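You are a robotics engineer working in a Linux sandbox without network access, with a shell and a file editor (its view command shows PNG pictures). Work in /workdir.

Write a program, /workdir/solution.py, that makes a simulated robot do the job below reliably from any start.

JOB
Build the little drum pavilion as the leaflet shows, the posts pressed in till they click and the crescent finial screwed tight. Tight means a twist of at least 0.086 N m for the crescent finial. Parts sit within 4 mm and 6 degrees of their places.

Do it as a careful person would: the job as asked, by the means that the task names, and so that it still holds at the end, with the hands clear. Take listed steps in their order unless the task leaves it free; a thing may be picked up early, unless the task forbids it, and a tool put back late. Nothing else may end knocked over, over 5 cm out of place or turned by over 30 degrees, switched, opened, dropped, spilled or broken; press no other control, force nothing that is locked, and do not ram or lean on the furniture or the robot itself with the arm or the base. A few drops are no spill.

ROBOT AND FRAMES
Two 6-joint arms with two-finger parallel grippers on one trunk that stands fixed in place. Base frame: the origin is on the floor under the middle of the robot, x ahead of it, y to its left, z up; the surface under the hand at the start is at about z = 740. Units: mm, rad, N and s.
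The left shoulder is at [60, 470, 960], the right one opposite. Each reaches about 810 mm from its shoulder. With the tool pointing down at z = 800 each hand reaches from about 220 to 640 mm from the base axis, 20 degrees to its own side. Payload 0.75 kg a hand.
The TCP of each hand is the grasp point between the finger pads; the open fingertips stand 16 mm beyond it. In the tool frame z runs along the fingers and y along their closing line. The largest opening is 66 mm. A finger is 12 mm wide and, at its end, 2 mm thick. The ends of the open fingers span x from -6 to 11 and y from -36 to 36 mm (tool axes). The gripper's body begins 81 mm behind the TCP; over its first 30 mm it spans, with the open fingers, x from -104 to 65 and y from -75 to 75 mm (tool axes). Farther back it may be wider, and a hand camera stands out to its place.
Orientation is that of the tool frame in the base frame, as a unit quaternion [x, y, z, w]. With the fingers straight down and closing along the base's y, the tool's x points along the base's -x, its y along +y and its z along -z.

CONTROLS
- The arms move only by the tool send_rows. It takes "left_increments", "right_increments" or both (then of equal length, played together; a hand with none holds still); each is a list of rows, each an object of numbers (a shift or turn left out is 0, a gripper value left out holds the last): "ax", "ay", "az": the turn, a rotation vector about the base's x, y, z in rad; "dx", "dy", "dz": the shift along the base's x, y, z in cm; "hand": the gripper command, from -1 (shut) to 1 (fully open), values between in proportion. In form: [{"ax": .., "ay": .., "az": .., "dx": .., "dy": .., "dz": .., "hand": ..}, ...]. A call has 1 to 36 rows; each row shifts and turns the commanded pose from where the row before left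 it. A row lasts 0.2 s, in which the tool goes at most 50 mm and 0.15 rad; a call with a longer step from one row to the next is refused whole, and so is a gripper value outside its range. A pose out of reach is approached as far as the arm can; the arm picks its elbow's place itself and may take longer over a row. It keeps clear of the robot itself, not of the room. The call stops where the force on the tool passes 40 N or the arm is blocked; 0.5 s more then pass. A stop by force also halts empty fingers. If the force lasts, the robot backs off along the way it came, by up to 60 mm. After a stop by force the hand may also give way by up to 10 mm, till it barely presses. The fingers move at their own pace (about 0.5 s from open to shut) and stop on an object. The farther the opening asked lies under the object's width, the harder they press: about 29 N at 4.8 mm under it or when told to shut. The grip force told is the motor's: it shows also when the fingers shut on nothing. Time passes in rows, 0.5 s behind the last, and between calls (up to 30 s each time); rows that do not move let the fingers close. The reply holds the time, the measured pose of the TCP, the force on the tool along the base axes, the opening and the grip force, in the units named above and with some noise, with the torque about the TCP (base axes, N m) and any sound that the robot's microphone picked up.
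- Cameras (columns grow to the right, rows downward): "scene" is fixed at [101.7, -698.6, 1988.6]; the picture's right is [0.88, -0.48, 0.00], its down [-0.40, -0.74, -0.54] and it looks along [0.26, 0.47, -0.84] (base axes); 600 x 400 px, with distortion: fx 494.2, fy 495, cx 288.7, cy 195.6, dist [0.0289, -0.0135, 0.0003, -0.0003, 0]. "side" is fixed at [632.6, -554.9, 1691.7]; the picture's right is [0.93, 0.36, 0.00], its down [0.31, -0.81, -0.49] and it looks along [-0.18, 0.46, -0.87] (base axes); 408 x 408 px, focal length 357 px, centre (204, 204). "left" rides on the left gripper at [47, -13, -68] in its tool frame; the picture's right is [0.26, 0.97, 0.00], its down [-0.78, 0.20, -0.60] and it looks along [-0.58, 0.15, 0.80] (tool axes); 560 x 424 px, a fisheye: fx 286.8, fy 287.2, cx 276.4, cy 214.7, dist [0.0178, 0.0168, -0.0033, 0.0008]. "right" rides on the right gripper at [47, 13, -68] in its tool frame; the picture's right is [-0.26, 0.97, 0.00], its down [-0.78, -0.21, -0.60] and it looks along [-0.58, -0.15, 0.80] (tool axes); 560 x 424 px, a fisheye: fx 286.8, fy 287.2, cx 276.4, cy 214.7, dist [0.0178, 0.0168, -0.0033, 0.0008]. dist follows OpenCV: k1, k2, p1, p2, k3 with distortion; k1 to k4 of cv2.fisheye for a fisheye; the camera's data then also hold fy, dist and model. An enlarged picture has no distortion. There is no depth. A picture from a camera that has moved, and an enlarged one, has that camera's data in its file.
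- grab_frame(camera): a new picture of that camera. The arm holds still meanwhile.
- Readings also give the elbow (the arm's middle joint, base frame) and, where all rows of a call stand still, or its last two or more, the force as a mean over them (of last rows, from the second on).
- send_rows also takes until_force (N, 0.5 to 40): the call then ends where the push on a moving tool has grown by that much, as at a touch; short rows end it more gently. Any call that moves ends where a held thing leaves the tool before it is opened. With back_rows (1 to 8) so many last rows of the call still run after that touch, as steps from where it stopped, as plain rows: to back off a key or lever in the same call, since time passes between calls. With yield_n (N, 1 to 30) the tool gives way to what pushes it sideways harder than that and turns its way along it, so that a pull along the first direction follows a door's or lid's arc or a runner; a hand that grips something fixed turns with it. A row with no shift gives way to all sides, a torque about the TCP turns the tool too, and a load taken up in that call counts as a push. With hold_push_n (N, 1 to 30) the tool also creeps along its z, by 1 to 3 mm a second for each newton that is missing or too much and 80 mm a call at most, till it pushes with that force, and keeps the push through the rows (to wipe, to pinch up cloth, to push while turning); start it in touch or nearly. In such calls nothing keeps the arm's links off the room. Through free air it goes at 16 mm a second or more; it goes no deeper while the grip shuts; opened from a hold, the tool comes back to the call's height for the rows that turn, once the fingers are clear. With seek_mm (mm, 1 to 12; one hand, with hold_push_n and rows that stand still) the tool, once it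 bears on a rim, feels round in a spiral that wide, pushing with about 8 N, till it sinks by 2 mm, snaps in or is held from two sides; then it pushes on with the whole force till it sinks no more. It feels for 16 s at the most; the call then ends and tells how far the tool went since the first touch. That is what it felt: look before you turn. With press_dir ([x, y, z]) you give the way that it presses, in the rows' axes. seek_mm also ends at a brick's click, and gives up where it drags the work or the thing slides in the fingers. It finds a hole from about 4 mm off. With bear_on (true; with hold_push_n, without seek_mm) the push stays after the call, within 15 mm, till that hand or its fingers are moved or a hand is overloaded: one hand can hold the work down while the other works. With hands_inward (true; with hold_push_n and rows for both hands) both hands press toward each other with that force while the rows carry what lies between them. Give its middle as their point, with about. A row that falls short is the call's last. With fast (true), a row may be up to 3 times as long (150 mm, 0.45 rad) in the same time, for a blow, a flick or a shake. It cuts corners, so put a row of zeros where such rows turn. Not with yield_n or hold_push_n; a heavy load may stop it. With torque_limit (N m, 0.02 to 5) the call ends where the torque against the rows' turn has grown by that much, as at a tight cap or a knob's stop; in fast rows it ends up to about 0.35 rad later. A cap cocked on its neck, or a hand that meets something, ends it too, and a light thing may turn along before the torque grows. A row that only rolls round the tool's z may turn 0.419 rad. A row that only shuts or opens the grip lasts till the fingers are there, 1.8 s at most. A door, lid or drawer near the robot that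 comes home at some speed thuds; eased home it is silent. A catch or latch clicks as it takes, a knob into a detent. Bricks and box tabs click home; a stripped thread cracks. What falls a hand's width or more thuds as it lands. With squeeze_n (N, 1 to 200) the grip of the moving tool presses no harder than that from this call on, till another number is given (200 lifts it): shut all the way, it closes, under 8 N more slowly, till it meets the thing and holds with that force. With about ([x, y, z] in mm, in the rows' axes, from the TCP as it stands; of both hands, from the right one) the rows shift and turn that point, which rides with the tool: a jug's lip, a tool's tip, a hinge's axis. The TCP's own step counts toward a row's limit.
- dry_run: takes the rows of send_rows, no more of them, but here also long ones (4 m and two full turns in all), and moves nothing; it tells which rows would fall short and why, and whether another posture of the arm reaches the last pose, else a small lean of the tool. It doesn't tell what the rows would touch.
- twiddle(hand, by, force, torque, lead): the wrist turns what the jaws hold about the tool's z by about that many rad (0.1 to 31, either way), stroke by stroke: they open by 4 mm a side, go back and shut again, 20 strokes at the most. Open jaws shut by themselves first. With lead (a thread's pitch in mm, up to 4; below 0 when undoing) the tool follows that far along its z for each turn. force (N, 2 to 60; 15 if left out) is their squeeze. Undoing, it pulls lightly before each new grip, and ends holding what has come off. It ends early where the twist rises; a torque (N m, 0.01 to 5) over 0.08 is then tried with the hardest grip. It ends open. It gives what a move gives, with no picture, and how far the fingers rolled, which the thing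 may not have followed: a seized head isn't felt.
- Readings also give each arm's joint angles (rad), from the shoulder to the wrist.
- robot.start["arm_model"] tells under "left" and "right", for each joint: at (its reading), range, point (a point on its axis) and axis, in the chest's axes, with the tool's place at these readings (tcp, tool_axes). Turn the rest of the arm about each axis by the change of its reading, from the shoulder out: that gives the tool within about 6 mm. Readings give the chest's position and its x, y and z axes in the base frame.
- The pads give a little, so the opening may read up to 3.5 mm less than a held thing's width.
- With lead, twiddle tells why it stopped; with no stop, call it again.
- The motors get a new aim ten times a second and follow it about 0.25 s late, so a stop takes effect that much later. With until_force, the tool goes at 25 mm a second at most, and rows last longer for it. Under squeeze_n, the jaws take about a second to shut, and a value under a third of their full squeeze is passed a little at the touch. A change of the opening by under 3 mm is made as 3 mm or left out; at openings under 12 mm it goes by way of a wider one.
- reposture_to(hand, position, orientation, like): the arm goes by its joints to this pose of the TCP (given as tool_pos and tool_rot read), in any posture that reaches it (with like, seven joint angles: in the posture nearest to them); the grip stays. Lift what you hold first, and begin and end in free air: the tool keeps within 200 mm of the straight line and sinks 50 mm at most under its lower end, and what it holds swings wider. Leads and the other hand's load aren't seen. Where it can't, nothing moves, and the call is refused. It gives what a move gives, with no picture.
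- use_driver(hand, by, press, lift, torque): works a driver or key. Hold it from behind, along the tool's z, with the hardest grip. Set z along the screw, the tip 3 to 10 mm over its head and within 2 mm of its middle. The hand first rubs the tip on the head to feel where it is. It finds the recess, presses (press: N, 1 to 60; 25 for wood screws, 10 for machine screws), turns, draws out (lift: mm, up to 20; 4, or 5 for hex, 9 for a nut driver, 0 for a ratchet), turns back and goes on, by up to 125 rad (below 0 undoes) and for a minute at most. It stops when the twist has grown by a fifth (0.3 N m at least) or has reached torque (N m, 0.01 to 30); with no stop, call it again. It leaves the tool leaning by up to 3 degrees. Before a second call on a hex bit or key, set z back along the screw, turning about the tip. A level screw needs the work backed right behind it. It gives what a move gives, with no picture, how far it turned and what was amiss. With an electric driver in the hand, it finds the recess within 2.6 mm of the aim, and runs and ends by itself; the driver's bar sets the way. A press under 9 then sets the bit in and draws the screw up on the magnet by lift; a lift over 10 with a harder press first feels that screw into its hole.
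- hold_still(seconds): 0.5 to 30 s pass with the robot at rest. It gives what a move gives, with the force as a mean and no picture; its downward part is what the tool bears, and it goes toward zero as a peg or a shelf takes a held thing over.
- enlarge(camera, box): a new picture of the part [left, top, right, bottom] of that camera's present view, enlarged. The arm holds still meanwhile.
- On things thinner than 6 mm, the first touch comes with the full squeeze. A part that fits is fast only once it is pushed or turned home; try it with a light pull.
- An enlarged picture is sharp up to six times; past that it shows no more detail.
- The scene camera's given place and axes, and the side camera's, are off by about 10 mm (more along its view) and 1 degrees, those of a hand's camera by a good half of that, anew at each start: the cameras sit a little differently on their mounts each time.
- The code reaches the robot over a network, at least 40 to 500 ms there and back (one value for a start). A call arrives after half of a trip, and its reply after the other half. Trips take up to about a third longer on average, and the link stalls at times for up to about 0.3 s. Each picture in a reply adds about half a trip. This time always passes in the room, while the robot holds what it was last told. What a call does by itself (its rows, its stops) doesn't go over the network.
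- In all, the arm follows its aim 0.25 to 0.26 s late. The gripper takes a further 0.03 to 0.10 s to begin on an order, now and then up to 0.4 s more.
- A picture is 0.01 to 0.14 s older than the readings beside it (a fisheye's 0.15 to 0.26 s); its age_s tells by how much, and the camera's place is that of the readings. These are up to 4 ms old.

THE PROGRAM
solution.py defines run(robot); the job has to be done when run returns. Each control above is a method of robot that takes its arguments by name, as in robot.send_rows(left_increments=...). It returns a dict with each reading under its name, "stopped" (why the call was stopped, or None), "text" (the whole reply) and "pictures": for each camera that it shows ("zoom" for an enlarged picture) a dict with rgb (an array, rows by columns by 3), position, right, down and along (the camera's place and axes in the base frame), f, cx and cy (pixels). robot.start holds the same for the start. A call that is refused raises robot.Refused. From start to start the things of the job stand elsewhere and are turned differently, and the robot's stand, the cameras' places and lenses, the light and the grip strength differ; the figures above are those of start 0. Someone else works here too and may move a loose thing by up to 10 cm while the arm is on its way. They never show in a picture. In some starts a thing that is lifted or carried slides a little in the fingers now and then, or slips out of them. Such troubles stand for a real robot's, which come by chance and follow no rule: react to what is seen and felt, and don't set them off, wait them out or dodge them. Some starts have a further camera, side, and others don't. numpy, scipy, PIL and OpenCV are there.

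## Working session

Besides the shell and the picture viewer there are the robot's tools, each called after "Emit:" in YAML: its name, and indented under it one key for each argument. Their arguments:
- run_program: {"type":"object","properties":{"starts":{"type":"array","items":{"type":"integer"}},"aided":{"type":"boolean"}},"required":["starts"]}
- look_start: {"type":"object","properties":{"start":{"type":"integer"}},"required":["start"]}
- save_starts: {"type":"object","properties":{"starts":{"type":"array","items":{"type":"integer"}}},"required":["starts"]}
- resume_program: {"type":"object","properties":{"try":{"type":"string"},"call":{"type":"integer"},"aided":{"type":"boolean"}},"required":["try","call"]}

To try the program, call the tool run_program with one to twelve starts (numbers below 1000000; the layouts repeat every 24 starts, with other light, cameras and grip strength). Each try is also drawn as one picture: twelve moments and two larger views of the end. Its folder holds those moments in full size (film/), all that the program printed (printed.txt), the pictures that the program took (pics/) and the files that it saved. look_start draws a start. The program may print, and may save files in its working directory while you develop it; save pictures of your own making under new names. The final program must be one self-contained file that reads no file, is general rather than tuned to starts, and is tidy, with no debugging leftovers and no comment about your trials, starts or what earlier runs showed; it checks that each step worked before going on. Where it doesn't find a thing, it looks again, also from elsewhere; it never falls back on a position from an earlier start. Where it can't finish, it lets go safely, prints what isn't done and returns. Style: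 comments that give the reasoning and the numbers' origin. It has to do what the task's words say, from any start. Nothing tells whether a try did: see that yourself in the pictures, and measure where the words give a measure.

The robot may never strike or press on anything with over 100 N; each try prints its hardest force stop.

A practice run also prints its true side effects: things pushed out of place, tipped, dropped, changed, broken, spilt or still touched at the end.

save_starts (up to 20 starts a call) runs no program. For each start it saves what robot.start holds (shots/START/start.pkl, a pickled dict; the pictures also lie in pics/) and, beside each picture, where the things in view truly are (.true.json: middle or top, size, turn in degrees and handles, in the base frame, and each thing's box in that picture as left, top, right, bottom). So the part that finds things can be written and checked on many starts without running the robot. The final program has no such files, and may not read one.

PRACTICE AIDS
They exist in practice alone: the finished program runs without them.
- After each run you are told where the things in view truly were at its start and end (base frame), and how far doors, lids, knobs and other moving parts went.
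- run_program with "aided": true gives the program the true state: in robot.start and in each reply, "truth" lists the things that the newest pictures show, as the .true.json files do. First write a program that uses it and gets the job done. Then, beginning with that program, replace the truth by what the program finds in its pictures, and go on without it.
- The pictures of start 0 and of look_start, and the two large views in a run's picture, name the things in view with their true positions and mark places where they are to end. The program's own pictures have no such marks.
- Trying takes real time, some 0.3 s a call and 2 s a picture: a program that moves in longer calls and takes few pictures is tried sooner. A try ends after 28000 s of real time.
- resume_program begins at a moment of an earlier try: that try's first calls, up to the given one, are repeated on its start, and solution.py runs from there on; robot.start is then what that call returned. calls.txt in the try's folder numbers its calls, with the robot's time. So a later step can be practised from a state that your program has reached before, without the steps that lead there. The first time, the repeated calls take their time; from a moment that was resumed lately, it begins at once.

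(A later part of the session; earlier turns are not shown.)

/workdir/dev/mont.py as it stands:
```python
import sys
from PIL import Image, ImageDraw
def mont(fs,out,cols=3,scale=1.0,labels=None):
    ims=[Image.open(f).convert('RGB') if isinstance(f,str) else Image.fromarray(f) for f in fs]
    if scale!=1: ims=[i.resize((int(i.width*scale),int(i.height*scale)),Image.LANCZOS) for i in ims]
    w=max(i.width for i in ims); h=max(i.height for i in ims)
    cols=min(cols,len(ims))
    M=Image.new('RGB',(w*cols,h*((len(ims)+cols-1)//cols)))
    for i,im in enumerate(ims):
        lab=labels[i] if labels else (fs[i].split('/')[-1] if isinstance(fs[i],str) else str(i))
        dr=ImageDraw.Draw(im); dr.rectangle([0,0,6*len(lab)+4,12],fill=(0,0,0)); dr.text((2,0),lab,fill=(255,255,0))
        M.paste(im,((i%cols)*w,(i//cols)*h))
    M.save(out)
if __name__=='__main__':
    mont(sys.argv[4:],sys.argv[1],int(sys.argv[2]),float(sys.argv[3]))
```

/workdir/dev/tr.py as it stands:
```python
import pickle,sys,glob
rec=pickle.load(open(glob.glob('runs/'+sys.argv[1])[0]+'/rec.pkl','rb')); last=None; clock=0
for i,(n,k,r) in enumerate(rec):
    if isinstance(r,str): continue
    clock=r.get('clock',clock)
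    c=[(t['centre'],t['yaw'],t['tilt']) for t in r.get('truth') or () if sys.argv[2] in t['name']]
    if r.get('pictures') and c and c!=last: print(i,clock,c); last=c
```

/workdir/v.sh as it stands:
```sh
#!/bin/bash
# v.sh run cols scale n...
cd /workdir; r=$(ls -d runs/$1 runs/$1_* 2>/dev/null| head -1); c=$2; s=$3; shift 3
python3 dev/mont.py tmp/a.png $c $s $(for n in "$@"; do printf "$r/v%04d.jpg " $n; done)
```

```bash
cd /workdir; python3 dev/tr.py 013_start8 'beater' | awk 'NR%3==0' | tail -16; grep -n "heard" runs/013_*/out.txt | cut -c1-200; sed -n '/^#218/,/^#233/p' runs/013_start8/out.txt | grep -v "^    err\|base ok" | cut -c1-170;  sed -n '/^#212/,/^#220/p' runs/013_start2/out.txt | grep "^#" | cut -c1-150
```

```text
155 267.2 [([468.0, 262.0, 785.0], -89.0, 0), ([296.0, -100.0, 809.0], -136.0, 1)]
176 304.8 [([297.0, 95.0, 822.0], -105.0, 2), ([295.0, -98.0, 789.0], -136.0, 5)]
182 311.4 [([298.0, 97.0, 806.0], -105.0, 1), ([295.0, -98.0, 789.0], -136.0, 5)]
189 319.9 [([299.0, 95.0, 789.0], -105.0, 1), ([295.0, -98.0, 789.0], -136.0, 5)]
227 382.3 [([299.0, 98.0, 789.0], -105.0, 5), ([294.0, -97.0, 789.0], -136.0, 6)]
263 449.3 [([299.0, 99.0, 789.0], -105.0, 6), ([294.0, -96.0, 789.0], -136.0, 8)]
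281 479.0 [([301.0, 96.0, 789.0], -105.0, 8), ([299.0, -100.0, 789.0], -135.0, 8)]
300 521.1 [([290.0, 78.0, 793.0], -104.0, 12), ([287.0, -117.0, 803.0], -135.0, 11)]
304 523.9 [([289.0, 78.0, 793.0], -104.0, 12), ([287.0, -118.0, 803.0], -135.0, 11)]
317 541.7 [([290.0, 78.0, 789.0], -104.0, 9), ([286.0, -118.0, 789.0], -135.0, 9)]
361 616.8 [([289.0, 80.0, 789.0], -104.0, 11), ([284.0, -116.0, 789.0], -134.0, 11)]
413 709.0 [([290.0, 80.0, 789.0], -104.0, 11), ([285.0, -116.0, 789.0], -134.0, 11)]
runs/013_start2/out.txt:384:#215 t335 l put/put 3 p [407.5  -7.9 847.6] F [ 3.3 -4.2 15.1] M [0.14, 0.03, -0.01] o 12.5 30.4  ['heard: snap']
runs/013_start8/out.txt:400:#223 t378 l put/put 4 p [396.9 -72.0 851.1] F [ 0.8  0.7 19.6] M [-0.04, -0.26, -0.08] o 12.3 33.1  ['heard: snap']
runs/013_start8/out.txt:504:#275 t464 l put/put 4 p [324.7 -75.8 869.4] F [ 3.2 -3.0 15.2] M [0.06, 0.13, 0.0] o 12.5 33.3  ['heard: snap']
runs/013_start8/out.txt:657:#357 t612 l put/put 4 p [385.0  55.8 842.4] F [ 3.8 -6.8 17.1] M [0.08, 0.05, -0.03] o 12.5 32.6  ['heard: snap']
runs/013_start8/out.txt:748:#404 t698 l put/put 3 p [312.6  57.1 838.4] F [ 3.7 -5.6 16.7] M [0.07, 0.04, -0.04] o 12.5 33.1  ['heard: snap']
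#218 t371 l lower/put 14 p [396.7 -72.4 861.8] F [ 4.8 -7.4 -1.2] M [0.09, 0.07, 0.01] o 12.3 33.6  
      miss 0.2 10.2 [-0.0 -0.1  0.4  0.1  0.2 10.2]
#219 t374 l lower/put 7 p [397.1 -73.1 852.7] F [0.0 0.5 5.4] M [0.26, 0.14, 0.0] o 12.3 33.6  
      miss 1.9 1.1 [ 0.5 -0.0 -0.1  0.3  1.9  1.1]
  v220 l post ok 0.89/116/2.8 d [-0.4  0.2  0.1 -0.2 -0.8 -0.1] true[393 -80 822] y-151 T1 err[-0.7  0.3  0.2]
  v221 r post ok 0.96/120/1.5 d [-0.5 -0.4 -0.2  0.4 -0.6  0.2] true[393 -80 822] y-151 T1 err[-0.8  0.4  0.4]
      miss 0.8 1.3 [-0.3 -0.2 -0.3  0.6  0.6  1.3]
>>> post lowered True (0.8 1.3 0.4deg)
      miss 0.8 1.3 [-0.3 -0.2 -0.3  0.6  0.6  1.3]
#222 t376 l put/put 3 p [397.9 -73.2 852.3] F [ 0.0 -1.1 12.9] M [-0.06, -0.13, -0.01] o 12.3 33.2  
#223 t378 l put/put 4 p [396.9 -72.0 851.1] F [ 0.8  0.7 19.6] M [-0.04, -0.26, -0.08] o 12.3 33.1  ['heard: snap']
#224 t379 l put/put 3 p [393.0 -68.0 834.5] F [ 4.3 -9.1 17.2] M [-0.09, -0.1, -0.05] o 13.1 33.1  
#225 t381 l put/put 3 p [391.7 -66.7 830.5] F [ 2.5 -4.4 21.3] M [-0.19, -0.27, -0.08] o 12.3 33.3  
#226 t382 l put/put 3 p [391.1 -65.8 828.4] F [  9.0 -13.6  26.0] M [0.19, -0.09, -0.13] o 12.3 32.3  
  v227 l post NO 0.00/0/0.0 0.42/17/1.3 d [ 0.0 -0.0 -0.0 -0.0  0.0  0.0] true[392 -78 821] y-151 T0 err[ -6.3   6.9 -23.2]
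  v228 r post ok 0.00/0/0.0 0.96/79/2.5 d [ 2.9  0.3 -0.2 -2.6 11.8 -0.1] true[392 -78 821] y-151 T0 err[ -0.2   0.7 -23.8]
      miss 1.4 -23.9 [  0.2   0.3  -0.5  -0.8  -1.1 -23.9]
>>> post pressed 30 (1.4 -23.9 0.3deg)
#229 t385 l relax/let_go 3 p [390.3 -65.5 827.0] F [  6.4 -11.6  -2.1] M [0.26, 0.23, -0.03] o 12.2 32.7  
#230 t387 l set_opening/let_go 1 p [390.3 -65.6 827.1] F [-1.1  2.7  0.1] M [-0.04, -0.06, -0.02] o 30.2 0.0  
#231 t390 l let_go/put 9 p [378.8 -54.5 870.6] F [  5.7 -10.4  -1.7] M [-0.14, -0.03, 0.0] o 30.2 0.0  
  v232 l post ok 0.69/97/1.4 0.73/103/1.1 d [-0.4 -0.2 -0.1  0.0  0.3  6.3] true[392 -79 821] y-151 T0 err[ -0.9   1.6 -19.2]
  v233 r post ok 0.87/146/0.7 d [ 0.2  0.1 -0.4 -0.4  1.2 -0.0] true[392 -79 821] y-151 T0 err[ -0.5   1.2 -19.3]
      miss 0.9 -19.3 [  0.0   0.1  -1.2  -0.1  -0.9 -19.3]
>>> post left (0.9 -19.3 0.1deg)
#234 t402 l go/pick 19 p [550.2 289.3 905.4] F [0.6 0.6 1.7] M [0.06, 0.09, -0.04] o 30.2 0.1  
  v235 l post ok 1.00/131/0.9 d [ 0.1  0.0  0.2 -1.9 -1.3  0.7] true[565 284 819] y-89 T0 err[-0.9  0.1  0.1]
#236 t405 l pick/put 4 p [555.6 290.2 883.3] F [-2.5  1.5  2.1] M [-0.02, 0.11, 0.05] o 30.2 0.0  
  v237 l post ok 1.00/137/0.3 d [-0.0  0.1 -0.0  0.1 -0.0 -0.1] true[565 284 819] y-89 T0 err[-0.8  0.0  0.1]
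#238 t407 l pick/put 5 p [564.4 291.4 862.4] F [-6.4  1.4  1.0] M [0.07, 0.11, 0.02] o 30.2 0.0  
  v239 l post ok 1.00/137/0.2 d [-0.0 -0.1  0.0  0.0 -0.2 -0.1] true[565 284 819] y-89 T0 err[-0.9  0.0  0.1]
#240 t409 l pick/put 3 p [565.3 290.8 862.8] F [ 6.4 -2.9 -2.3] M [0.04, 0.16, 0.01] o 30.2 0.2  
  v241 l post ok 1.00/135/0.2 d [ 0.0 -0.0 -0.0  0.2  0.1 -0.2] true[565 284 819] y-89 T0 err[-0.9  0.0  0.1]
#242 t411 l set_opening/pick 1 p [565.1 290.6 863.1] F [ 2.0 -1.5  0.5] M [0.01, -0.15, -0.04] o 12.5 32.7  
#243 t413 l pick/put 7 p [565.1 291.7 887.2] F [ 0.6  0.3 -3.5] M [-0.02, -0.15, -0.02] o 12.5 32.4  
#244 t426 l go/put 36 p [320.5 -75.3 901.7] F [ 0.8 -1.3  2.1] M [0.11, 0.13, -0.02] o 12.5 33.5  
#245 t426 l go/put 1 p [320.4 -75.2 901.3] F [ 1.3 -1.7  2.7] M [0.1, 0.13, 0.0] o 12.5 32.7  
  v246 l post ok 0.97/169/0.4 d [ 0.4 -0.3 -0.0  0.2  0.2  0.1] true[317 -79 852] y179 T1 err[-0.7 -0.0  0.7]
  v247 r post ok 0.87/147/0.7 d [-0.1  0.1 -0.1 -0.0  0.1 -0.3] true[317 -79 852] y179 T1 err[-0.7 -0.3  0.4]
      miss 4.7 13.4 [ 0.4 -0.3  0.1  4.1  2.3 13.4]
#248 t430 l line_up/put 6 p [320.9 -73.8 887.4] F [ 0.3 -1.2  2.6] M [0.13, 0.07, -0.03] o 12.5 32.9  
  v249 l post ok 0.97/181/0.5 d [-0.1 -0.0  0.0  0.0 -0.2  0.1] true[318 -78 839] y179 T0 err[-0.9  0.6 -0.2]
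  v250 r post ok 0.93/177/0.5 d [-0.0  0.0 -0.0 -0.1 -0.0  0.2] true[317 -77 838] y179 T0 err[ 0.1 -0.3  1.0]
      miss 3.0 -0.1 [ 0.1 -0.1 -0.4  3.0 -0.1 -0.1]
#251 t433 l line_up/put 3 p [321.3 -73.4 885.9] F [ 5.4 -9.4 -1.3] M [0.08, 0.12, -0.03] o 12.5 32.7  
  v252 l post ok 0.96/180/0.4 d [-0.1 -0.0  0.0  0.1 -0.1  0.0] true[318 -77 837] y179 T0 err[-0.7  0.0  0.2]
  v253 r post ok 0.93/174/0.6 d [-0.0  0.1 -0.0 -0.1 -0.0  0.4] true[318 -77 837] y179 T0 err[-0.8  0.2  0.5]
      miss 3.0 -1.5 [-0.0 -0.1 -0.1  3.0 -0.7 -1.5]
#254 t436 l line_up/put 3 p [321.9 -72.6 886.6] F [ 0.3 -1.1 -2.9] M [-0.12, -0.07, 0.05] o 12.5 33.2  
  v255 l post ok 0.97/184/0.2 d [-0.0 -0.0  0.0  0.0 -0.0 -0.0] true[319 -77 838] y179 T0 err[-0.9  0.8 -0.1]
  v256 r post ok 0.93/178/0.7 d [-0.1  0.1 -0.0 -0.1 -0.0  0.4] true[319 -77 838] y179 T0 err[-0.9  1.0  0.2]
      miss 2.6 -0.8 [-0.1 -0.1 -0.0  2.1 -1.5 -0.8]
#257 t439 l line_up/put 3 p [322.2 -72.9 887.9] F [ 1.1 -1.2 -1.9] M [-0.12, -0.05, 0.03] o 12.5 33.1  
  v258 l post ok 0.97/178/0.1 d [-0.0 -0.0  0.0  0.0 -0.0 -0.0] true[319 -77 839] y179 T0 err[-0.6  0.5  0.2]
  v259 r post ok 0.91/175/0.4 d [-0.0  0.0 -0.1 -0.1 -0.1  0.2] true[319 -77 839] y179 T0 err[-0.6  0.6  0.4]
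      miss 2.0 0.3 [ 0.0 -0.1 -0.1  1.7 -1.0  0.3]
#260 t442 l lower/put 6 p [324.4 -74.6 882.7] F [-4.4  7.9  5.6] M [0.18, 0.07, -0.07] o 12.5 32.9  
      miss 0.9 13.2 [ 0.3 -0.2  0.1  0.1  0.9 13.2]
#261 t446 l lower/put 14 p [325.0 -75.1 882.8] F [ 3.5 -5.5 -0.9] M [-0.1, 0.03, 0.03] o 12.5 32.5  
      miss 2.4 13.4 [ 0.4  0.3 -0.3 -1.6  1.8 13.4]
#262 t449 l lower/put 14 p [325.0 -74.7 882.8] F [ 5.8 -8.4 -1.5] M [-0.03, 0.08, -0.01] o 12.5 32.7  
      miss 1.9 13.3 [ 0.4  0.2 -0.3 -1.3  1.3 13.3]
  v263 l post ok 0.95/175/3.2 d [-0.6  0.2  0.0 -0.3 -1.2  0.4] true[322 -78 834] y-179 T2 err[-0.4 -0.1  0.7]
  v264 r post ok 0.85/156/0.7 0.89/164/0.6 d [-0.0  0.1  0.1 -0.0 -0.2 -0.0] true[322 -77 834] y-179 T3 err[-0.5 -1.0  0.7]
      miss 2.0 13.7 [-0.1  0.5 -0.2 -2.0  0.4 13.7]
>>> post lowered False (2.0 13.7 0.5deg)
      miss 2.0 13.7 [-0.1  0.5 -0.2 -2.0  0.4 13.7]
#265 t453 l put/put 6 p [325.5 -73.6 889.7] F [ 1.0 -1.8 -4.6] M [-0.16, -0.02, 0.04] o 12.5 33.2  
  v266 l post ok 0.92/172/1.7 d [-0.5  0.0 -0.1 -0.0 -0.9  0.1] true[322 -76 841] y-179 T3 err[ 0.2 -0.1  0.6]
  v267 r post ok 0.92/166/0.9 d [-0.1  0.1  0.1  0.1 -0.5  0.5] true[323 -76 841] y-179 T3 err[-0.9  0.2  1.2]
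      miss 4.1 3.2 [-1.2  0.5 -0.1 -2.6 -3.2  3.2]
#268 t456 l line_up/put 4 p [324.4 -74.4 886.4] F [  7.6 -10.8  -1.3] M [0.1, 0.06, -0.03] o 12.5 33.4  
  v269 l post ok 0.96/176/1.3 d [-0.4 -0.1 -0.1  0.1 -0.7 -0.0] true[321 -78 837] y-179 T2 err[-0.6  0.4  1.0]
  v270 r post ok 0.89/166/0.6 d [-0.1  0.1  0.1  0.1 -0.4  0.3] true[321 -78 837] y-179 T2 err[-0.7  0.5  1.4]
      miss 0.8 -0.7 [-0.6 -0.0 -0.2 -0.2 -0.7 -0.7]
#271 t459 l lower/put 6 p [324.5 -74.8 879.2] F [ 0.3 -1.3  1.7] M [0.13, 0.06, -0.09] o 12.5 32.8  
      miss 0.8 10.1 [ 0.1  0.2 -0.2 -0.5  0.6 10.1]
#272 t462 l lower/put 6 p [325.1 -76.0 871.2] F [ 0.6 -0.2  5.8] M [0.23, 0.08, -0.07] o 12.5 32.8  
      miss 2.6 2.1 [ 0.4  0.1 -0.0 -0.9  2.5  2.1]
  v273 l post ok 0.97/182/1.5 d [-0.4 -0.1 -0.1  0.2 -0.7  0.0] true[321 -79 822] y-178 T2 err[-0.3 -0.3  1.0]
  v274 r post ok 0.87/141/0.5 d [-0.0 -0.0  0.0  0.1 -0.2 -0.3] true[321 -79 822] y-178 T2 err[-0.3 -0.4  0.9]
      miss 2.0 1.8 [ 0.0  0.0  0.0 -0.7  1.9  1.8]
>>> post lowered False (2.0 1.8 0.0deg)
      miss 2.0 1.8 [ 0.0  0.0  0.0 -0.7  1.9  1.8]
#275 t464 l put/put 4 p [324.7 -75.8 869.4] F [ 3.2 -3.0 15.2] M [0.06, 0.13, 0.0] o 12.5 33.3  ['heard: snap']
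#276 t466 l put/put 4 p [324.1 -71.9 863.5] F [-0.1 -1.8 15.9] M [-0.14, -0.11, 0.01] o 12.5 33.0  
#277 t468 l put/put 3 p [324.3 -68.7 851.6] F [ 3.9 -9.2 16.4] M [-0.02, -0.09, -0.04] o 12.5 32.8  
#278 t469 l put/put 3 p [317.6 -56.6 824.4] F [-1.5  1.3  3.1] M [0.07, -0.18, 0.1] o 0.0 24.5 stopped in row 3 (left hand): the held thing left the tool; the commanded p
>>> SETBACK the left arm was stopped: stopped in row 3 (left hand): the held thing left the tool; the commanded pose is now the measured one
#279 t474 l go/park 19 p [ 351.4  296.5 1086.4] F [ 5.5 -3.6  1.2] M [-0.12, -0.07, 0.01] o 65.9 0.2  
#280 t479 r go/park 20 p [ 352.8 -303.4 1068.6] F [ 0.2 -0.6 -2.4] M [0.16, -0.13, 0.0] o 65.5 0.1  
#284 t498 r go/pick 14 p [325.1 -86.0 879.7] F [0.6 0.8 2.2] M [-0.13, 0.15, -0.03] o 29.6 0.0  
  v285 r post ok 0.99/204/0.7 d [ 0.1  0.1 -0.1  1.2  0.5  0.5] true[325 -81 821] y-175 T0 err[-1.1 -0.4  0.0]
#286 t500 r pick/put 4 p [325.2 -84.2 856.7] F [2.2 2.1 2.6] M [-0.15, 0.13, -0.01] o 29.6 0.2  
  v287 r post ok 1.00/235/0.5 d [ 0.0  0.1 -0.1  0.1  0.1  0.2] true[325 -81 821] y-175 T0 err[-1.3 -0.5  0.0]
#288 t502 r pick/put 4 p [327.0 -81.6 835.4] F [1.2 0.3 2.7] M [-0.16, 0.15, -0.04] o 29.6 0.1  
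  v289 r post ok 0.98/211/0.4 d [ 0.1  0.0 -0.1 -0.1 -0.1 -0.4] true[325 -81 821] y-175 T0 err[-1.2 -0.3  0.0]
#290 t504 r set_opening/pick 1 p [326.9 -81.8 835.0] F [-0.8  0.3  4.4] M [0.0, 0.07, 0.0] o 12.3 33.1  
#291 t506 r pick/put 7 p [322.9 -86.7 844.7] F [  2.7   4.6 -15.1] M [-0.1, -0.19, 0.02] o 12.3 33.5  
#292 t512 l go/stand_by 17 p [318.4 136.7 933.2] F [1.5 0.9 2.1] M [0.04, 0.12, -0.14] o 65.9 0.2  
#293 t514 r go/put 7 p [320.0 -83.8 852.6] F [  3.2   4.5 -13.6] M [-0.12, -0.08, -0.02] o 12.2 33.0  
  v294 r base NO 0.40/68/3.0 0.54/103/2.3 d [0.0 0.0 0.0 0.0 0.0 0.0] true[352 -14 763] y-91 T4 err[  5.4  10.9 -10.0]
  v294 r post ok 0.94/147/1.3 d [ 1.7 -1.2 -0.0  1.3  1.8 -1.3] true[318 -83 838] y-171 T4 err[-1.4 -0.3 -0.4]
  v295 l base NO 0.39/49/2.1 0.36/48/1.2 d [-0.0 -0.0  0.0 -0.0  0.0  0.0] true[352 -14 764] y-91 T5 err[  5.4  10.9 -11.0]
  v295 l post ok 0.79/104/1.0 0.79/104/0.7 d [ 0.0  0.4  0.4 -2.7  0.6  1.0] true[318 -83 838] y-171 T5 err[-0.9 -0.2 -0.2]
      miss 11.2 -1.1 [ 3.1 -2.5 -0.1  7.3  8.6 -1.1]
#296 t517 r line_up/put 6 p [318.5 -83.1 843.1] F [ 0.3  1.3 -6.6] M [-0.24, -0.05, 0.01] o 12.3 32.7  
  v297 r post ok 0.97/124/4.0 d [ 0.4  0.3  0.0 -0.4  0.6 -0.2] true[317 -82 828] y-170 T2 err[-1.8  4.5 -0.7]
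  v298 l post ok 0.98/116/1.6 d [-0.1  0.4 -0.7 -2.0 -0.0 -0.8] true[317 -82 828] y-170 T2 err[-1.7  4.7 -1.3]
      miss 11.1 -12.4 [  1.1  -0.7  -0.9  -2.6 -10.8 -12.4]
#299 t521 r line_up/put 7 p [315.6 -97.7 848.4] F [  5.4  10.4 -13.3] M [-0.2, -0.07, 0.02] o 12.3 33.2  
  v300 r base NO 0.49/88/5.1 0.52/95/1.8 d [-0.0  0.0  0.0 -0.0  0.0  0.0] true[348 -25 761] y-90 T3 err[ 4.6  9.1 -8.0]
  v300 r post ok 0.92/144/2.4 d [ 0.5 -0.2  0.1  0.3  0.7  0.0] true[314 -97 833] y-168 T3 err[-1.4  3.0  0.2]
  v301 l base NO 0.28/38/3.8 0.40/56/1.4 d [ 0.0 -0.0 -0.0 -0.0 -0.0  0.0] true[348 -25 761] y-90 T3 err[ 4.5  9.1 -8.0]
  v301 l post ok 0.91/108/1.8 d [-0.1 -0.6 -0.0  0.4 -0.4 -1.4] true[314 -97 833] y-167 T3 err[-1.3  3.2 -0.5]
      miss 6.6 -6.6 [ 1.4 -1.4  0.1  4.5  4.9 -6.6]
#302 t524 r line_up/put 3 p [315.8 -98.0 848.9] F [  5.0   6.6 -11.7] M [-0.24, 0.12, -0.06] o 12.3 33.0  
  v303 r post ok 0.92/158/2.1 d [ 0.5 -0.3  0.0  0.4  0.7 -0.0] true[315 -97 834] y-167 T3 err[0.7 4.7 1.2]
  v304 l base NO 0.40/56/2.7 0.34/42/1.6 d [ 0.0  0.0  0.0 -0.0  0.0 -0.0] true[348 -25 761] y-89 T3 err[ 3.3  6.9 -8.0]
  v304 l post ok 0.87/111/3.1 d [ 0.1 -1.2  0.0  3.3  0.1 -0.2] true[314 -97 834] y-167 T3 err[1.9 4.6 1.6]
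      miss 1.8 -3.5 [ 1.4 -0.9 -1.4 -0.5  1.8 -3.5]
#305 t527 r line_up/put 4 p [313.2 -99.2 848.1] F [  6.7   9.6 -14.3] M [-0.3, 0.01, 0.04] o 12.3 32.8  
  v306 r post ok 0.93/158/2.5 d [ 0.6 -0.3 -0.1  0.3  0.7 -0.1] true[312 -98 833] y-165 T3 err[2.4 4.5 2.8]
  v307 l base NO 0.43/57/2.6 0.30/36/1.7 d [-0.0  0.0  0.0  0.0  0.0  0.0] true[346 -26 761] y-90 T3 err[ 4.9  7.5 -8.0]
  v307 l post ok 0.85/108/2.8 d [ 0.0 -1.0 -0.3  1.9  0.2 -0.2] true[312 -98 833] y-165 T3 err[2.8 4.5 3.1]
      miss 1.7 -3.0 [ 1.1 -0.5  0.1  0.1  1.7 -3.0]
#308 t531 r lower/put 7 p [ 312.1 -100.0  843.8] F [-0.5 -0.9 -5.6] M [-0.15, 0.0, 0.01] o 12.3 32.9  
      miss 3.2 8.9 [ 0.0 -0.2  0.4  3.0  1.0  8.9]
#309 t533 r lower/put 6 p [ 313.9 -100.3  836.3] F [-2.1 -2.8  0.3] M [-0.21, 0.02, -0.03] o 12.3 32.9  
      miss 2.4 1.2 [0.3 0.0 0.4 1.0 2.2 1.2]
  v310 r post ok 0.98/143/2.4 d [-0.6  0.2 -0.1 -0.3 -0.7 -0.2] true[313 -98 821] y-165 T0 err[ 1.9  3.6 -0.2]
  v311 l post ok 0.98/104/2.4 d [ 0.0  0.7 -0.0 -2.6  0.7 -0.3] true[313 -98 821] y-165 T0 err[ 1.7  3.6 -0.5]
      miss 4.0 -0.6 [-0.4  0.3 -2.0 -0.6 -3.9 -0.6]
>>> post lowered True (4.0 -0.6 0.5deg)
      miss 4.0 -0.6 [-0.4  0.3 -2.0 -0.6 -3.9 -0.6]
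#312 t536 r put/put 4 p [ 313.8 -100.7  836.2] F [3.3 5.7 2.2] M [0.12, -0.19, 0.0] o 12.3 32.9  
#313 t538 r put/put 4 p [ 313.6 -101.0  836.2] F [3.3 5.8 7.6] M [0.14, -0.02, -0.05] o 12.3 32.8  
#314 t539 r put/put 3 p [ 313.5 -101.3  836.2] F [ 3.3  6.7 13.1] M [0.21, -0.14, -0.07] o 12.3 32.6  
#315 t540 r put/put 3 p [ 312.5 -103.7  830.5] F [ 5.0  7.5 14.3] M [0.19, -0.25, -0.03] o 12.3 33.3  
#316 t542 r put/put 3 p [ 310.4 -107.4  824.1] F [ 7.7 13.2 16.7] M [0.18, -0.12, 0.02] o 12.2 33.3  
  v317 r post ok 0.00/8/0.0 0.66/76/3.2 d [-0.7  0.5 -0.0 -4.0 -5.0  7.8] true[313 -99 821] y-163 T0 err[ 0.2  0.8 -4.9]
  v318 l post ok 0.99/87/1.1 d [-1.1  1.4  0.0 -3.7 -2.6  0.2] true[313 -98 821] y-163 T0 err[ 1.6  1.4 -4.9]
      miss 0.2 -5.0 [-0.5  0.5  1.6  0.1 -0.2 -5.0]
< truncated lines 162-174 >
...11, -0.02] o 30.0 0.0  
  v329 l post ok 0.91/125/0.4 d [-0.1  0.1 -0.0 -0.1 -0.3 -0.4] true[564 339 819] y-89 T0 err[-1.3 -0.5 -0.1]
#330 t571 l pick/put 3 p [564.5 338.4 839.6] F [-6.1  0.9  0.3] M [-0.01, -0.03, -0.03] o 30.0 0.1  
  v331 l post ok 0.91/124/0.5 d [-0.1 -0.0 -0.1  0.1 -0.2 -0.5] true[564 339 819] y-89 T0 err[-1.3 -0.5 -0.1]
#332 t573 l pick/put 2 p [564.8 338.3 839.6] F [-5.0  1.4  1.0] M [0.06, 0.07, -0.02] o 30.0 0.1  
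#333 t574 l set_opening/pick 1 p [564.9 338.3 839.6] F [-7.2  0.9  0.3] M [-0.03, -0.03, 0.0] o 12.5 33.5  
#334 t576 l pick/put 8 p [565.3 337.8 861.9] F [ 0.9 -0.5 -4.6] M [-0.06, -0.13, 0.05] o 12.5 33.5  
#335 t582 r go/stand_by 19 p [ 457.8 -150.4  913.8] F [-7.3 -2.0 -0.7] M [0.1, -0.16, -0.12] o 65.9 0.1  
#336 t586 l go/put 16 p [385.7  51.3 884.4] F [ 1.6 -0.3  2.2] M [0.06, 0.13, -0.01] o 12.5 33.1  
  v337 l post ok 0.97/100/0.8 d [ 0.6  0.2 -0.0  0.3 -0.1 -0.1] true[386  50 862] y-134 T1 err[0.1 1.6 0.5]
  v338 r post ok 0.66/87/1.0 0.69/89/0.4 d [-0.0  0.0  0.1 -0.4 -0.4 -0.2] true[386  50 862] y-134 T1 err[0.3 1.8 0.6]
      miss 4.3 23.6 [ 1.2 -0.5  0.4  2.1  3.8 23.6]
#339 t590 l line_up/put 6 p [386.2  51.3 866.9] F [-0.4 -0.7  1.7] M [0.12, 0.07, -0.02] o 12.5 33.5  
  v340 l post ok 0.99/106/0.5 d [-0.1  0.1 -0.0 -0.1 -0.1 -0.0] true[386  51 845] y-134 T0 err[ 0.4  1.0 -0.1]
  v341 r post ok 0.71/98/0.5 0.74/103/0.4 d [ 0.0  0.1  0.0 -0.1 -0.2  0.0] true[386  51 845] y-134 T0 err[0.4 1.1 0.0]
      miss 3.1 6.1 [ 0.5 -0.3 -0.2  1.6  2.7  6.1]
#342 t593 l line_up/put 3 p [385.7  51.7 864.4] F [-6.8  5.3 -0.2] M [-0.11, -0.15, 0.04] o 12.5 33.4  
  v343 l post ok 1.00/106/0.4 d [-0.1  0.0  0.0 -0.0 -0.0 -0.0] true[385  51 842] y-135 T0 err[1.1 1.7 0.5]
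  v344 r post ok 0.73/102/0.9 0.76/106/0.3 d [-0.0 -0.0  0.2 -0.3 -0.4 -0.0] true[386  51 842] y-135 T0 err[0.1 1.9 0.7]
      miss 1.8 3.7 [-0.0 -0.3 -0.1  1.2  1.4  3.7]
#345 t596 l line_up/put 3 p [386.8  51.6 863.6] F [ 6.4 -6.5 -1.9] M [0.07, 0.01, -0.02] o 12.5 33.0  
  v346 l post ok 0.99/107/0.3 d [-0.0 -0.0 -0.0  0.1  0.0 -0.0] true[386  51 842] y-135 T0 err[ 1.0  1.5 -0.2]
  v347 r post ok 0.76/106/0.7 0.79/111/0.4 d [ 0.1  0.1  0.1 -0.0 -0.1  0.2] true[386  51 842] y-135 T0 err[0.9 1.6 0.0]
      miss 2.6 3.0 [ 0.3 -0.3  0.1  0.9  2.4  3.0]
#348 t598 l line_up/put 3 p [387.1  51.8 863.6] F [-0.4  0.3  0.3] M [-0.02, 0.04, 0.01] o 12.5 33.3  
  v349 l post ok 0.99/108/0.2 d [-0.0 -0.0 -0.0  0.1  0.0 -0.0] true[387  51 842] y-135 T0 err[ 0.3  1.8 -0.1]
  v350 r post ok 0.76/107/0.5 0.79/112/0.3 d [ 0.0  0.1  0.0 -0.1 -0.1 -0.0] true[387  51 841] y-135 T0 err[0.3 1.8 0.9]
      miss 2.7 3.0 [ 0.4 -0.4  0.0  0.5  2.7  3.0]
#351 t602 l lower/put 6 p [386.0  53.7 854.8] F [ 0.0 -0.5  4.2] M [0.06, 0.13, 0.0] o 12.5 32.9  
      miss 0.4 12.1 [ 0.3 -0.2  0.0 -0.1  0.4 12.1]
#352 t606 l lower/put 14 p [386.1  53.5 851.9] F [ 6.8 -7.6 -2.1] M [0.13, 0.1, -0.04] o 12.5 32.6  
      miss 0.5 9.3 [-0.0  0.0 -0.1 -0.5  0.2  9.3]
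#353 t608 l lower/put 7 p [386.3  52.6 843.9] F [ 3.1 -3.5 10.5] M [0.28, 0.1, -0.04] o 12.5 33.1  
      miss 2.1 1.2 [ 0.7 -0.5 -0.3  0.9  1.9  1.2]
  v354 l post ok 0.79/88/1.8 1.00/117/0.8 d [-1.7  0.7 -0.2 -0.8 -2.1 -0.0] true[386  52 822] y-134 T1 err[0.5 1.6 0.3]
  v355 r post ok 0.94/108/1.0 d [-0.3  0.4 -0.6  0.0  0.1 -0.4] true[386  52 822] y-134 T1 err[ 0.5  1.0 -0.1]
      miss 0.2 0.9 [-1.3  0.5 -1.0 -0.2 -0.1  0.9]
>>> post lowered True (0.2 0.9 1.4deg)
      miss 0.2 0.9 [-1.3  0.5 -1.0 -0.2 -0.1  0.9]
#356 t611 l put/put 4 p [385.4  55.3 844.2] F [ 6.0 -7.1  4.3] M [0.08, -0.03, -0.03] o 12.5 33.1  
#357 t612 l put/put 4 p [385.0  55.8 842.4] F [ 3.8 -6.8 17.1] M [0.08, 0.05, -0.03] o 12.5 32.6  ['heard: snap']
#358 t614 l put/put 3 p [385.1  57.8 836.0] F [ 7.9 -8.9 16.7] M [0.06, -0.05, -0.04] o 12.5 33.7  
#359 t615 l put/put 3 p [386.1  61.8 827.2] F [ 10.6 -11.5  18.5] M [-0.05, -0.2, -0.04] o 12.5 32.9  
#360 t617 l put/put 3 p [386.5  79.2 808.8] F [ 4.3 -0.1 17.9] M [-0.54, -0.33, 0.02] o 0.6 33.2  
  v361 l post NO 0.00/0/0.0 0.00/0/0.0 d [ 0.0 -0.0 -0.0  0.0  0.0  0.0] true[382  55 821] y-131 T0 err[  6.6  24.4 -33.5]
  v362 r post NO 0.00/0/0.0 0.00/0/0.0 d [ 0.0  0.0  0.0  0.0 -0.0  0.0] true[382  55 821] y-131 T0 err[  6.6  24.4 -33.5]
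      miss 29.3 -33.3 [ -3.9   1.4   0.4 -21.6 -19.9 -33.3]
>>> post pressed 30 (29.3 -33.3 4.2deg)
#363 t619 l relax/let_go 2 p [386.3  79.4 808.8] F [ 5.3 -6.1 -4.0] M [0.19, -0.25, 0.02] o 0.6 32.9  
#364 t620 l set_opening/let_go 1 p [385.8  79.2 808.7] F [ 4.2 -5.0 -1.5] M [-0.04, -0.12, 0.0] o 29.4 0.0  
#365 t623 l let_go/put 9 p [389.2  83.1 853.8] F [-0.6 -1.2 -4.4] M [-0.08, -0.13, -0.02] o 29.4 0.2  
  v366 l post ok 0.24/44/1.5 0.66/88/4.0 d [-5.6  9.2  0.6  5.7  4.2 -0.2] true[381  55 821] y-131 T0 err[  1.3   7.2 -36.2]
  v367 r post ok 0.73/126/6.5 0.75/126/2.6 d [-1.5 -4.5  1.4  6.0  1.0  2.2] true[381  55 821] y-131 T0 err[  3.4   5.1 -35.1]
      miss 20.6 -33.4 [-11.2   5.9   2.8  -9.8 -18.1 -33.4]
>>> post left (20.6 -33.4 12.7deg)
#368 t640 l go/pick 24 p [556.8 393.4 885.5] F [-7.2  0.7 -0.4] M [0.01, -0.16, -0.04] o 29.4 0.0  
  v369 l post ok 0.94/132/0.7 d [ 0.2  0.0  0.1 -1.4 -1.8  0.3] true[562 394 819] y-89 T0 err[-0.2 -0.4  0.0]
#370 t642 l pick/put 5 p [559.8 393.9 862.8] F [1.2 0.5 2.2] M [0.07, 0.13, -0.04] o 29.4 0.0  
  v371 l post ok 0.98/140/0.4 d [-0.1  0.0  0.0 -0.5 -0.1  0.1] true[562 394 819] y-89 T0 err[-0.1 -0.2  0.0]
#372 t644 l pick/put 5 p [563.4 394.9 839.1] F [-3.6  0.1  2.0] M [0.05, 0.14, 0.01] o 29.4 0.1  
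  v373 l post ok 0.99/136/0.2 d [-0.0 -0.0 -0.0 -0.1  0.1 -0.2] true[562 394 819] y-89 T0 err[-0.1 -0.2  0.0]
#374 t646 l pick/put 3 p [562.3 394.8 836.5] F [-7.4  0.7  1.2] M [0.03, -0.18, -0.05] o 29.4 0.0  
  v375 l post ok 0.98/134/0.4 d [ 0.0 -0.0 -0.0 -0.1  0.1 -0.4] true[562 394 819] y-89 T0 err[-0.0 -0.1  0.0]
#376 t648 l pick/put 3 p [563.8 395.8 836.3] F [-2.4  0.0  1.3] M [0.1, 0.13, -0.01] o 29.4 0.1  
#377 t650 l set_opening/pick 1 p [564.7 396.0 836.5] F [-2.6  0.2  1.8] M [-0.01, 0.14, 0.02] o 12.5 33.2  
#378 t652 l pick/put 8 p [562.7 396.5 859.5] F [ 0.1  0.4 -3.5] M [0.03, -0.12, 0.0] o 12.5 32.6  
#379 t661 r go/stand_by 32 p [153.0 -30.0 857.9] F [-0.5 -4.6  2.3] M [0.01, -0.15, -0.13] o 65.9 0.1  
#380 t668 l go/put 19 p [317.8  50.1 881.0] F [-0.1 -0.9  1.4] M [0.07, 0.11, 0.02] o 12.5 32.9  
  v381 l post ok 0.68/78/1.2 0.66/76/0.8 d [ 1.3  0.3 -0.0  1.0  2.9  0.1] true[315  47 862] y-149 T2 err[ 3.5  0.0 -0.2]
  v382 r base NO 0.15/23/1.0 0.14/22/0.7 d [0.0 0.0 0.0 0.0 0.0 0.0] true[347 -21 753] y-89 T0 err[ 3.0  0.2 -0.0]
  v382 r post ok 0.91/125/1.9 d [-0.7  0.1  0.1  0.6 -4.1  1.9] true[315  47 862] y-149 T2 err[ 3.6 -0.3 -0.2]
      miss 11.6 22.9 [ 2.1  0.4 -0.8 -1.5 11.5 22.9]
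#383 t672 l line_up/put 7 p [315.4  54.1 864.2] F [ 0.5 -0.9  1.5] M [0.07, 0.07, 0.01] o 12.5 32.5  
  v384 l post ok 0.58/82/0.5 0.58/81/0.3 d [ 0.0 -0.0 -0.0  0.1 -0.1  0.0] true[312  51 845] y-148 T1 err[ 3.8  0.1 -0.1]
  v385 r base NO 0.15/22/1.0 0.14/22/0.7 d [ 0.0 -0.0  0.0  0.0 -0.0  0.0] true[347 -21 753] y-89 T0 err[ 2.8  0.3 -0.0]
  v385 r post ok 0.68/98/0.7 0.71/100/1.5 d [-0.1 -0.0 -0.2  0.5  0.1  0.1] true[312  51 845] y-148 T1 err[ 3.8 -0.1 -0.0]
      miss 5.2 6.0 [ 1.0  0.3 -0.1 -1.1  5.0  6.0]
#386 t675 l line_up/put 3 p [313.5  56.5 863.0] F [ 2.0 -2.8 -2.1] M [-0.06, -0.09, 0.03] o 12.5 33.2  
  v387 l post ok 0.57/83/0.7 0.59/87/0.2 d [-0.1 -0.0  0.1  0.1 -0.2  0.0] true[311  54 844] y-148 T0 err[ 2.9 -0.3 -0.2]
  v388 r base NO 0.14/21/0.6 0.15/23/1.0 d [-0.0  0.0  0.0  0.0 -0.0 -0.0] true[347 -21 753] y-89 T0 err[ 2.8  0.2 -0.0]
  v388 r post ok 0.64/95/0.6 0.70/93/1.9 d [ 0.0  0.0 -0.1  0.3  0.5  0.0] true[311  54 844] y-148 T0 err[ 2.9 -0.3 -0.2]
      miss 1.2 4.8 [ 0.2  0.3 -0.1 -0.9  0.9  4.8]
#389 t678 l line_up/put 3 p [314.0  55.7 861.4] F [-2.2  4.5  0.8] M [0.09, -0.03, -0.02] o 12.5 33.0  
  v390 l post ok 0.61/88/0.4 0.56/82/1.2 d [-0.0 -0.0  0.1  0.1 -0.1 -0.0] true[311  53 842] y-148 T0 err[ 3.1 -0.2  0.3]
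  v391 r base NO 0.13/20/0.4 0.15/23/0.6 d [ 0.0  0.0 -0.0  0.0 -0.0  0.0] true[347 -21 753] y-89 T0 err[2.8 0.2 0.0]
  v391 r post ok 0.62/93/0.3 0.63/94/0.3 d [ 0.0  0.0 -0.1  0.3  0.2  0.0] true[311  53 842] y-148 T0 err[ 3.1 -0.2  0.3]
      miss 1.9 3.3 [ 0.3  0.1 -0.0 -0.5  1.8  3.3]
#392 t681 l line_up/put 2 p [314.2  55.3 861.3] F [-1.8  2.8  1.8] M [0.18, -0.01, -0.02] o 12.5 32.9  
  v393 l post ok 0.60/86/0.3 0.59/86/0.1 d [-0.0 -0.0  0.1  0.0 -0.1  0.0] true[311  52 842] y-148 T0 err[3.2 0.6 0.1]
  v394 r base NO 0.14/21/0.3 0.14/21/0.4 d [ 0.0  0.0 -0.0  0.0  0.0  0.0] true[347 -21 753] y-89 T0 err[2.7 0.2 0.0]
  v394 r post ok 0.60/90/0.4 0.61/91/0.4 d [-0.0 -0.0 -0.1  0.3  0.1  0.0] true[311  52 842] y-148 T0 err[3.2 0.6 0.1]
      miss 2.2 3.1 [ 0.3  0.1 -0.1 -0.5  2.1  3.1]
#395 t684 l line_up/put 3 p [313.5  54.8 860.6] F [ 4.3 -6.7 -0.8] M [0.13, 0.05, -0.05] o 12.5 32.8  
  v396 l post ok 0.63/90/0.2 0.61/86/0.2 d [ 0.0 -0.0  0.1  0.0 -0.0 -0.0] true[310  52 841] y-148 T0 err[ 3.5 -0.0  0.4]
  v397 r base NO 0.15/22/0.1 0.15/23/0.4 d [ 0.0  0.0  0.0  0.0 -0.0  0.0] true[347 -21 753] y-89 T0 err[2.7 0.2 0.0]
  v397 r post ok 0.59/91/0.2 0.58/90/0.2 d [ 0.0  0.0 -0.0  0.2 -0.1 -0.0] true[310  52 842] y-148 T0 err[ 3.4 -0.0 -0.6]
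      miss 2.5 2.4 [ 0.4 -0.2 -0.0  0.8  2.4  2.4]
#398 t688 l lower/put 6 p [313.5  56.0 851.0] F [-0.1 -0.8  6.3] M [0.21, 0.11, -0.02] o 12.5 32.7  
      miss 1.2 11.1 [ 0.5 -0.1  0.1  0.7  0.9 11.1]
#399 t691 l lower/put 14 p [313.2  56.7 849.2] F [ 2.7 -3.9 -2.3] M [0.09, 0.0, 0.0] o 12.5 33.3  
      miss 0.8 9.2 [ 0.0 -0.1 -0.1  0.5 -0.6  9.2]
#400 t694 l lower/put 7 p [314.0  56.0 841.3] F [-1.5  0.0  6.4] M [0.2, 0.15, 0.05] o 12.5 33.0  
      miss 0.4 1.4 [ 0.0  0.1 -0.2 -0.0  0.4  1.4]
  v401 l post ok 0.73/110/1.2 0.73/111/0.4 d [-0.1 -0.1 -0.1  0.1 -0.1  0.2] true[311  53 822] y-148 T1 err[2.9 0.2 0.4]
  v402 r base NO 0.19/43/0.4 0.20/45/0.2 d [ 0.0 -0.0 -0.0 -0.0  0.0  0.0] true[347 -21 753] y-89 T0 err[2.7 0.2 0.0]
  v402 r post NO 0.46/56/1.0 0.45/55/0.3 d [ 0.0 -0.0  0.0  0.0  0.0  0.0] true[311  53 822] y-148 T1 err[2.9 0.2 0.4]
      miss 1.1 1.4 [ 0.0 -0.1 -0.7 -0.3  1.1  1.4]
>>> post lowered True (1.1 1.4 0.1deg)
      miss 1.1 1.4 [ 0.0 -0.1 -0.7 -0.3  1.1  1.4]
#403 t697 l put/put 4 p [314.1  55.9 840.9] F [ 2.8 -3.7 12.0] M [-0.1, -0.11, -0.04] o 12.5 32.7  
#404 t698 l put/put 3 p [312.6  57.1 838.4] F [ 3.7 -5.6 16.7] M [0.07, 0.04, -0.04] o 12.5 33.1  ['heard: snap']
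#405 t700 l put/put 3 p [311.1  59.4 830.4] F [ 4.2 -8.2 16.4] M [0.01, -0.14, -0.08] o 12.5 33.2  
#406 t701 l put/put 3 p [309.5  62.7 823.2] F [ 4.6 -8.2 17.1] M [-0.29, -0.04, -0.06] o 12.3 32.8  
#407 t702 l put/put 3 p [309.3  63.0 822.9] F [  7.5 -13.4  20.5] M [-0.15, -0.06, -0.07] o 12.3 32.2  
  v408 l post NO 0.00/5/0.0 0.39/32/3.3 d [ 0.0  0.0 -0.0  0.0  0.0  0.0] true[309  54 821] y-147 T0 err[ -0.2   6.4 -16.9]
  v409 r base NO 0.19/45/0.6 0.18/44/0.5 d [ 0.0  0.0  0.0  0.0 -0.0  0.0] true[347 -20 753] y-89 T0 err[ 2.7 -0.7  0.0]
  v409 r post NO 0.00/0/0.0 0.33/32/2.1 d [-0.0 -0.0  0.0 -0.0  0.0  0.0] true[309  54 821] y-147 T0 err[ -0.2   6.4 -16.9]
      miss 10.1 -16.8 [ -2.0   0.3  -0.7  -0.1 -10.1 -16.8]
>>> post pressed 30 (10.1 -16.8 2.0deg)
#410 t705 l relax/let_go 2 p [303.6  71.6 812.1] F [-1.4  3.2 -8.2] M [0.12, 0.22, 0.04] o 3.2 32.7  
#411 t706 l set_opening/let_go 1 p [307.0  66.3 816.3] F [ 1.9 -3.3 -2.4] M [0.09, 0.12, 0.01] o 30.2 0.2  
#412 t709 l let_go/put 9 p [306.5  68.1 867.3] F [ 0.1  0.6 -3.9] M [-0.13, -0.02, 0.01] o 30.2 0.0  
  v413 l post ok 0.39/55/3.7 0.66/94/4.2 d [-6.9 -4.1 -0.4  4.7  9.4 -0.0] true[310  54 821] y-147 T0 err[  1.3   2.4 -29.5]
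  v414 r post NO 0.17/35/3.1 0.52/104/4.4 d [-0.0 -0.0  0.0 -0.0  0.0  0.0] true[310  54 821] y-147 T0 err[  1.3   2.4 -29.5]
      miss 16.8 -28.0 [-11.3  -3.7  -0.5   4.4 -16.2 -28.0]
>>> post left (16.8 -28.0 11.9deg)
#415 t712 r go/pick 23 p [174.4 -46.3 853.5] F [-1.1  5.1 -0.3] M [0.05, -0.16, -0.08] o 28.1 0.4  ["right hand out of reach, approached as far as the arm can: row 4 (row
  v416 r beam NO 0.00/0/0.0 0.00/0/0.0 d [ 0.0  0.0 -0.0  0.0  0.0  0.0] true[ 303 -277  754] y-89 T0 err[0.0 0.0 0.0]
>>> SETBACK the beam isn't where it was
#417 t718 l go/park 18 p [ 348.3  294.7 1078.7] F [-5.0  2.1 -2.9] M [-0.01, -0.14, 0.0] o 65.9 0.0  
#418 t721 r go/park 15 p [ 228.3  -65.2 1102.3] F [ -0.8 -10.1  -3.7] M [0.14, 0.03, 0.1] o 65.9 0.2  ['right hand out of reach, approached as far as the arm can: row 12 
#422 t726 r go/pick 15 p [190.7 -42.2 854.9] F [-0.9  2.7  1.2] M [-0.07, -0.07, -0.19] o 27.9 0.2  ["right hand out of reach, approached as far as the arm can: row 12 (r
  v423 r beam NO 0.00/0/0.0 0.09/10/3.9 d [ 0.0 -0.0 -0.0  0.0 -0.0 -0.0] true[ 303 -277  754] y-89 T0 err[0.0 0.0 0.0]
Traceback (most recent call last):
  File "solution.py", line 1340, in put
    try: b.put(t,*a)
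         ~~~~~^^^^^^
  File "solution.py", line 1194, in put
    arm = self.pick(thing, base.pose @ local)
  File "solution.py", line 1079, in pick
    raise Setback(f"the {kind.name} isn't where it was")
<run_path>.Setback: the beam isn't where it was

During handling of the above exception, another exception occurred:

Traceback (most recent call last):
  File "solution.py", line 1284, in run
    try: (globals().get('trial') or _run)(Spy(robot))
         ~~~~~~~~~~~~~~~~~~~~~~~~~~~~~~~~^^^^^^^^^^^^
  File "solution.py", line 1353, in trial
    for t,y in zip(of(BEAM),(36,-36)): put(t,at(0,y,112),[b.base]+of(POST))
                                       ~~~^^^^^^^^^^^^^^^^^^^^^^^^^^^^^^^^^
  File "solution.py", line 1346, in put
    refind(b,robot,t); b.put(t,*a)
                       ~~~~~^^^^^^
  File "solution.py", line 1194, in put
    arm = self.pick(thing, base.pose @ local)
  File "solution.py", line 1079, in pick
    raise Setback(f"the {kind.name} isn't where it was")
<run_path>.Setback: the beam isn't where it was

>>> red: |  | Traceback (most recent call last): | File "solution.py", line 1284, in run | File "solution.py", line 1353, in trial | File "solution.py", line 1346, in put
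real 1798073176.31 1080.16 cpu 131.86
#212 t333 l lower/put 6 p [407.6  -8.6 848.9] F [ 1.1 -1.8  6.7] M [0.2, 0.15, 0.01] o 12.5 30.5  
#215 t335 l put/put 3 p [407.5  -7.9 847.6] F [ 3.3 -4.2 15.1] M [0.14, 0.03, -0.01] o 12.5 30.4  ['heard: snap']
#216 t337 l put/put 4 p [406.6  -5.8 843.8] F [ 3.5 -5.1 16.6] M [0.0, 0.14, 0.03] o 12.5 29.5  
#217 t338 l put/put 3 p [403.0  -0.0 827.0] F [ 4.4 -6.9 15.7] M [-0.06, -0.06, 0.0] o 12.2 30.1  
#218 t340 l put/put 3 p [403.0   0.3 826.6] F [ 4.6 -6.9 21.7] M [-0.09, 0.1, 0.01] o 12.2 30.3  
#219 t341 l put/put 3 p [398.2   4.3 817.9] F [ 0.2 -0.6  3.8] M [0.09, 0.25, 0.16] o 0.0 23.2 stopped in row 3 (left hand): the held thing left the t
#220 t346 l go/park 17 p [ 357.2  304.5 1082.6] F [ 5.6 -3.1  1.0] M [-0.06, -0.15, -0.03] o 66.0 0.1  
```

```bash
cd /workdir && ./v.sh 013_start8 4 0.55 160 165 195 221 228 264 274 414
```

```text
(no output)
```

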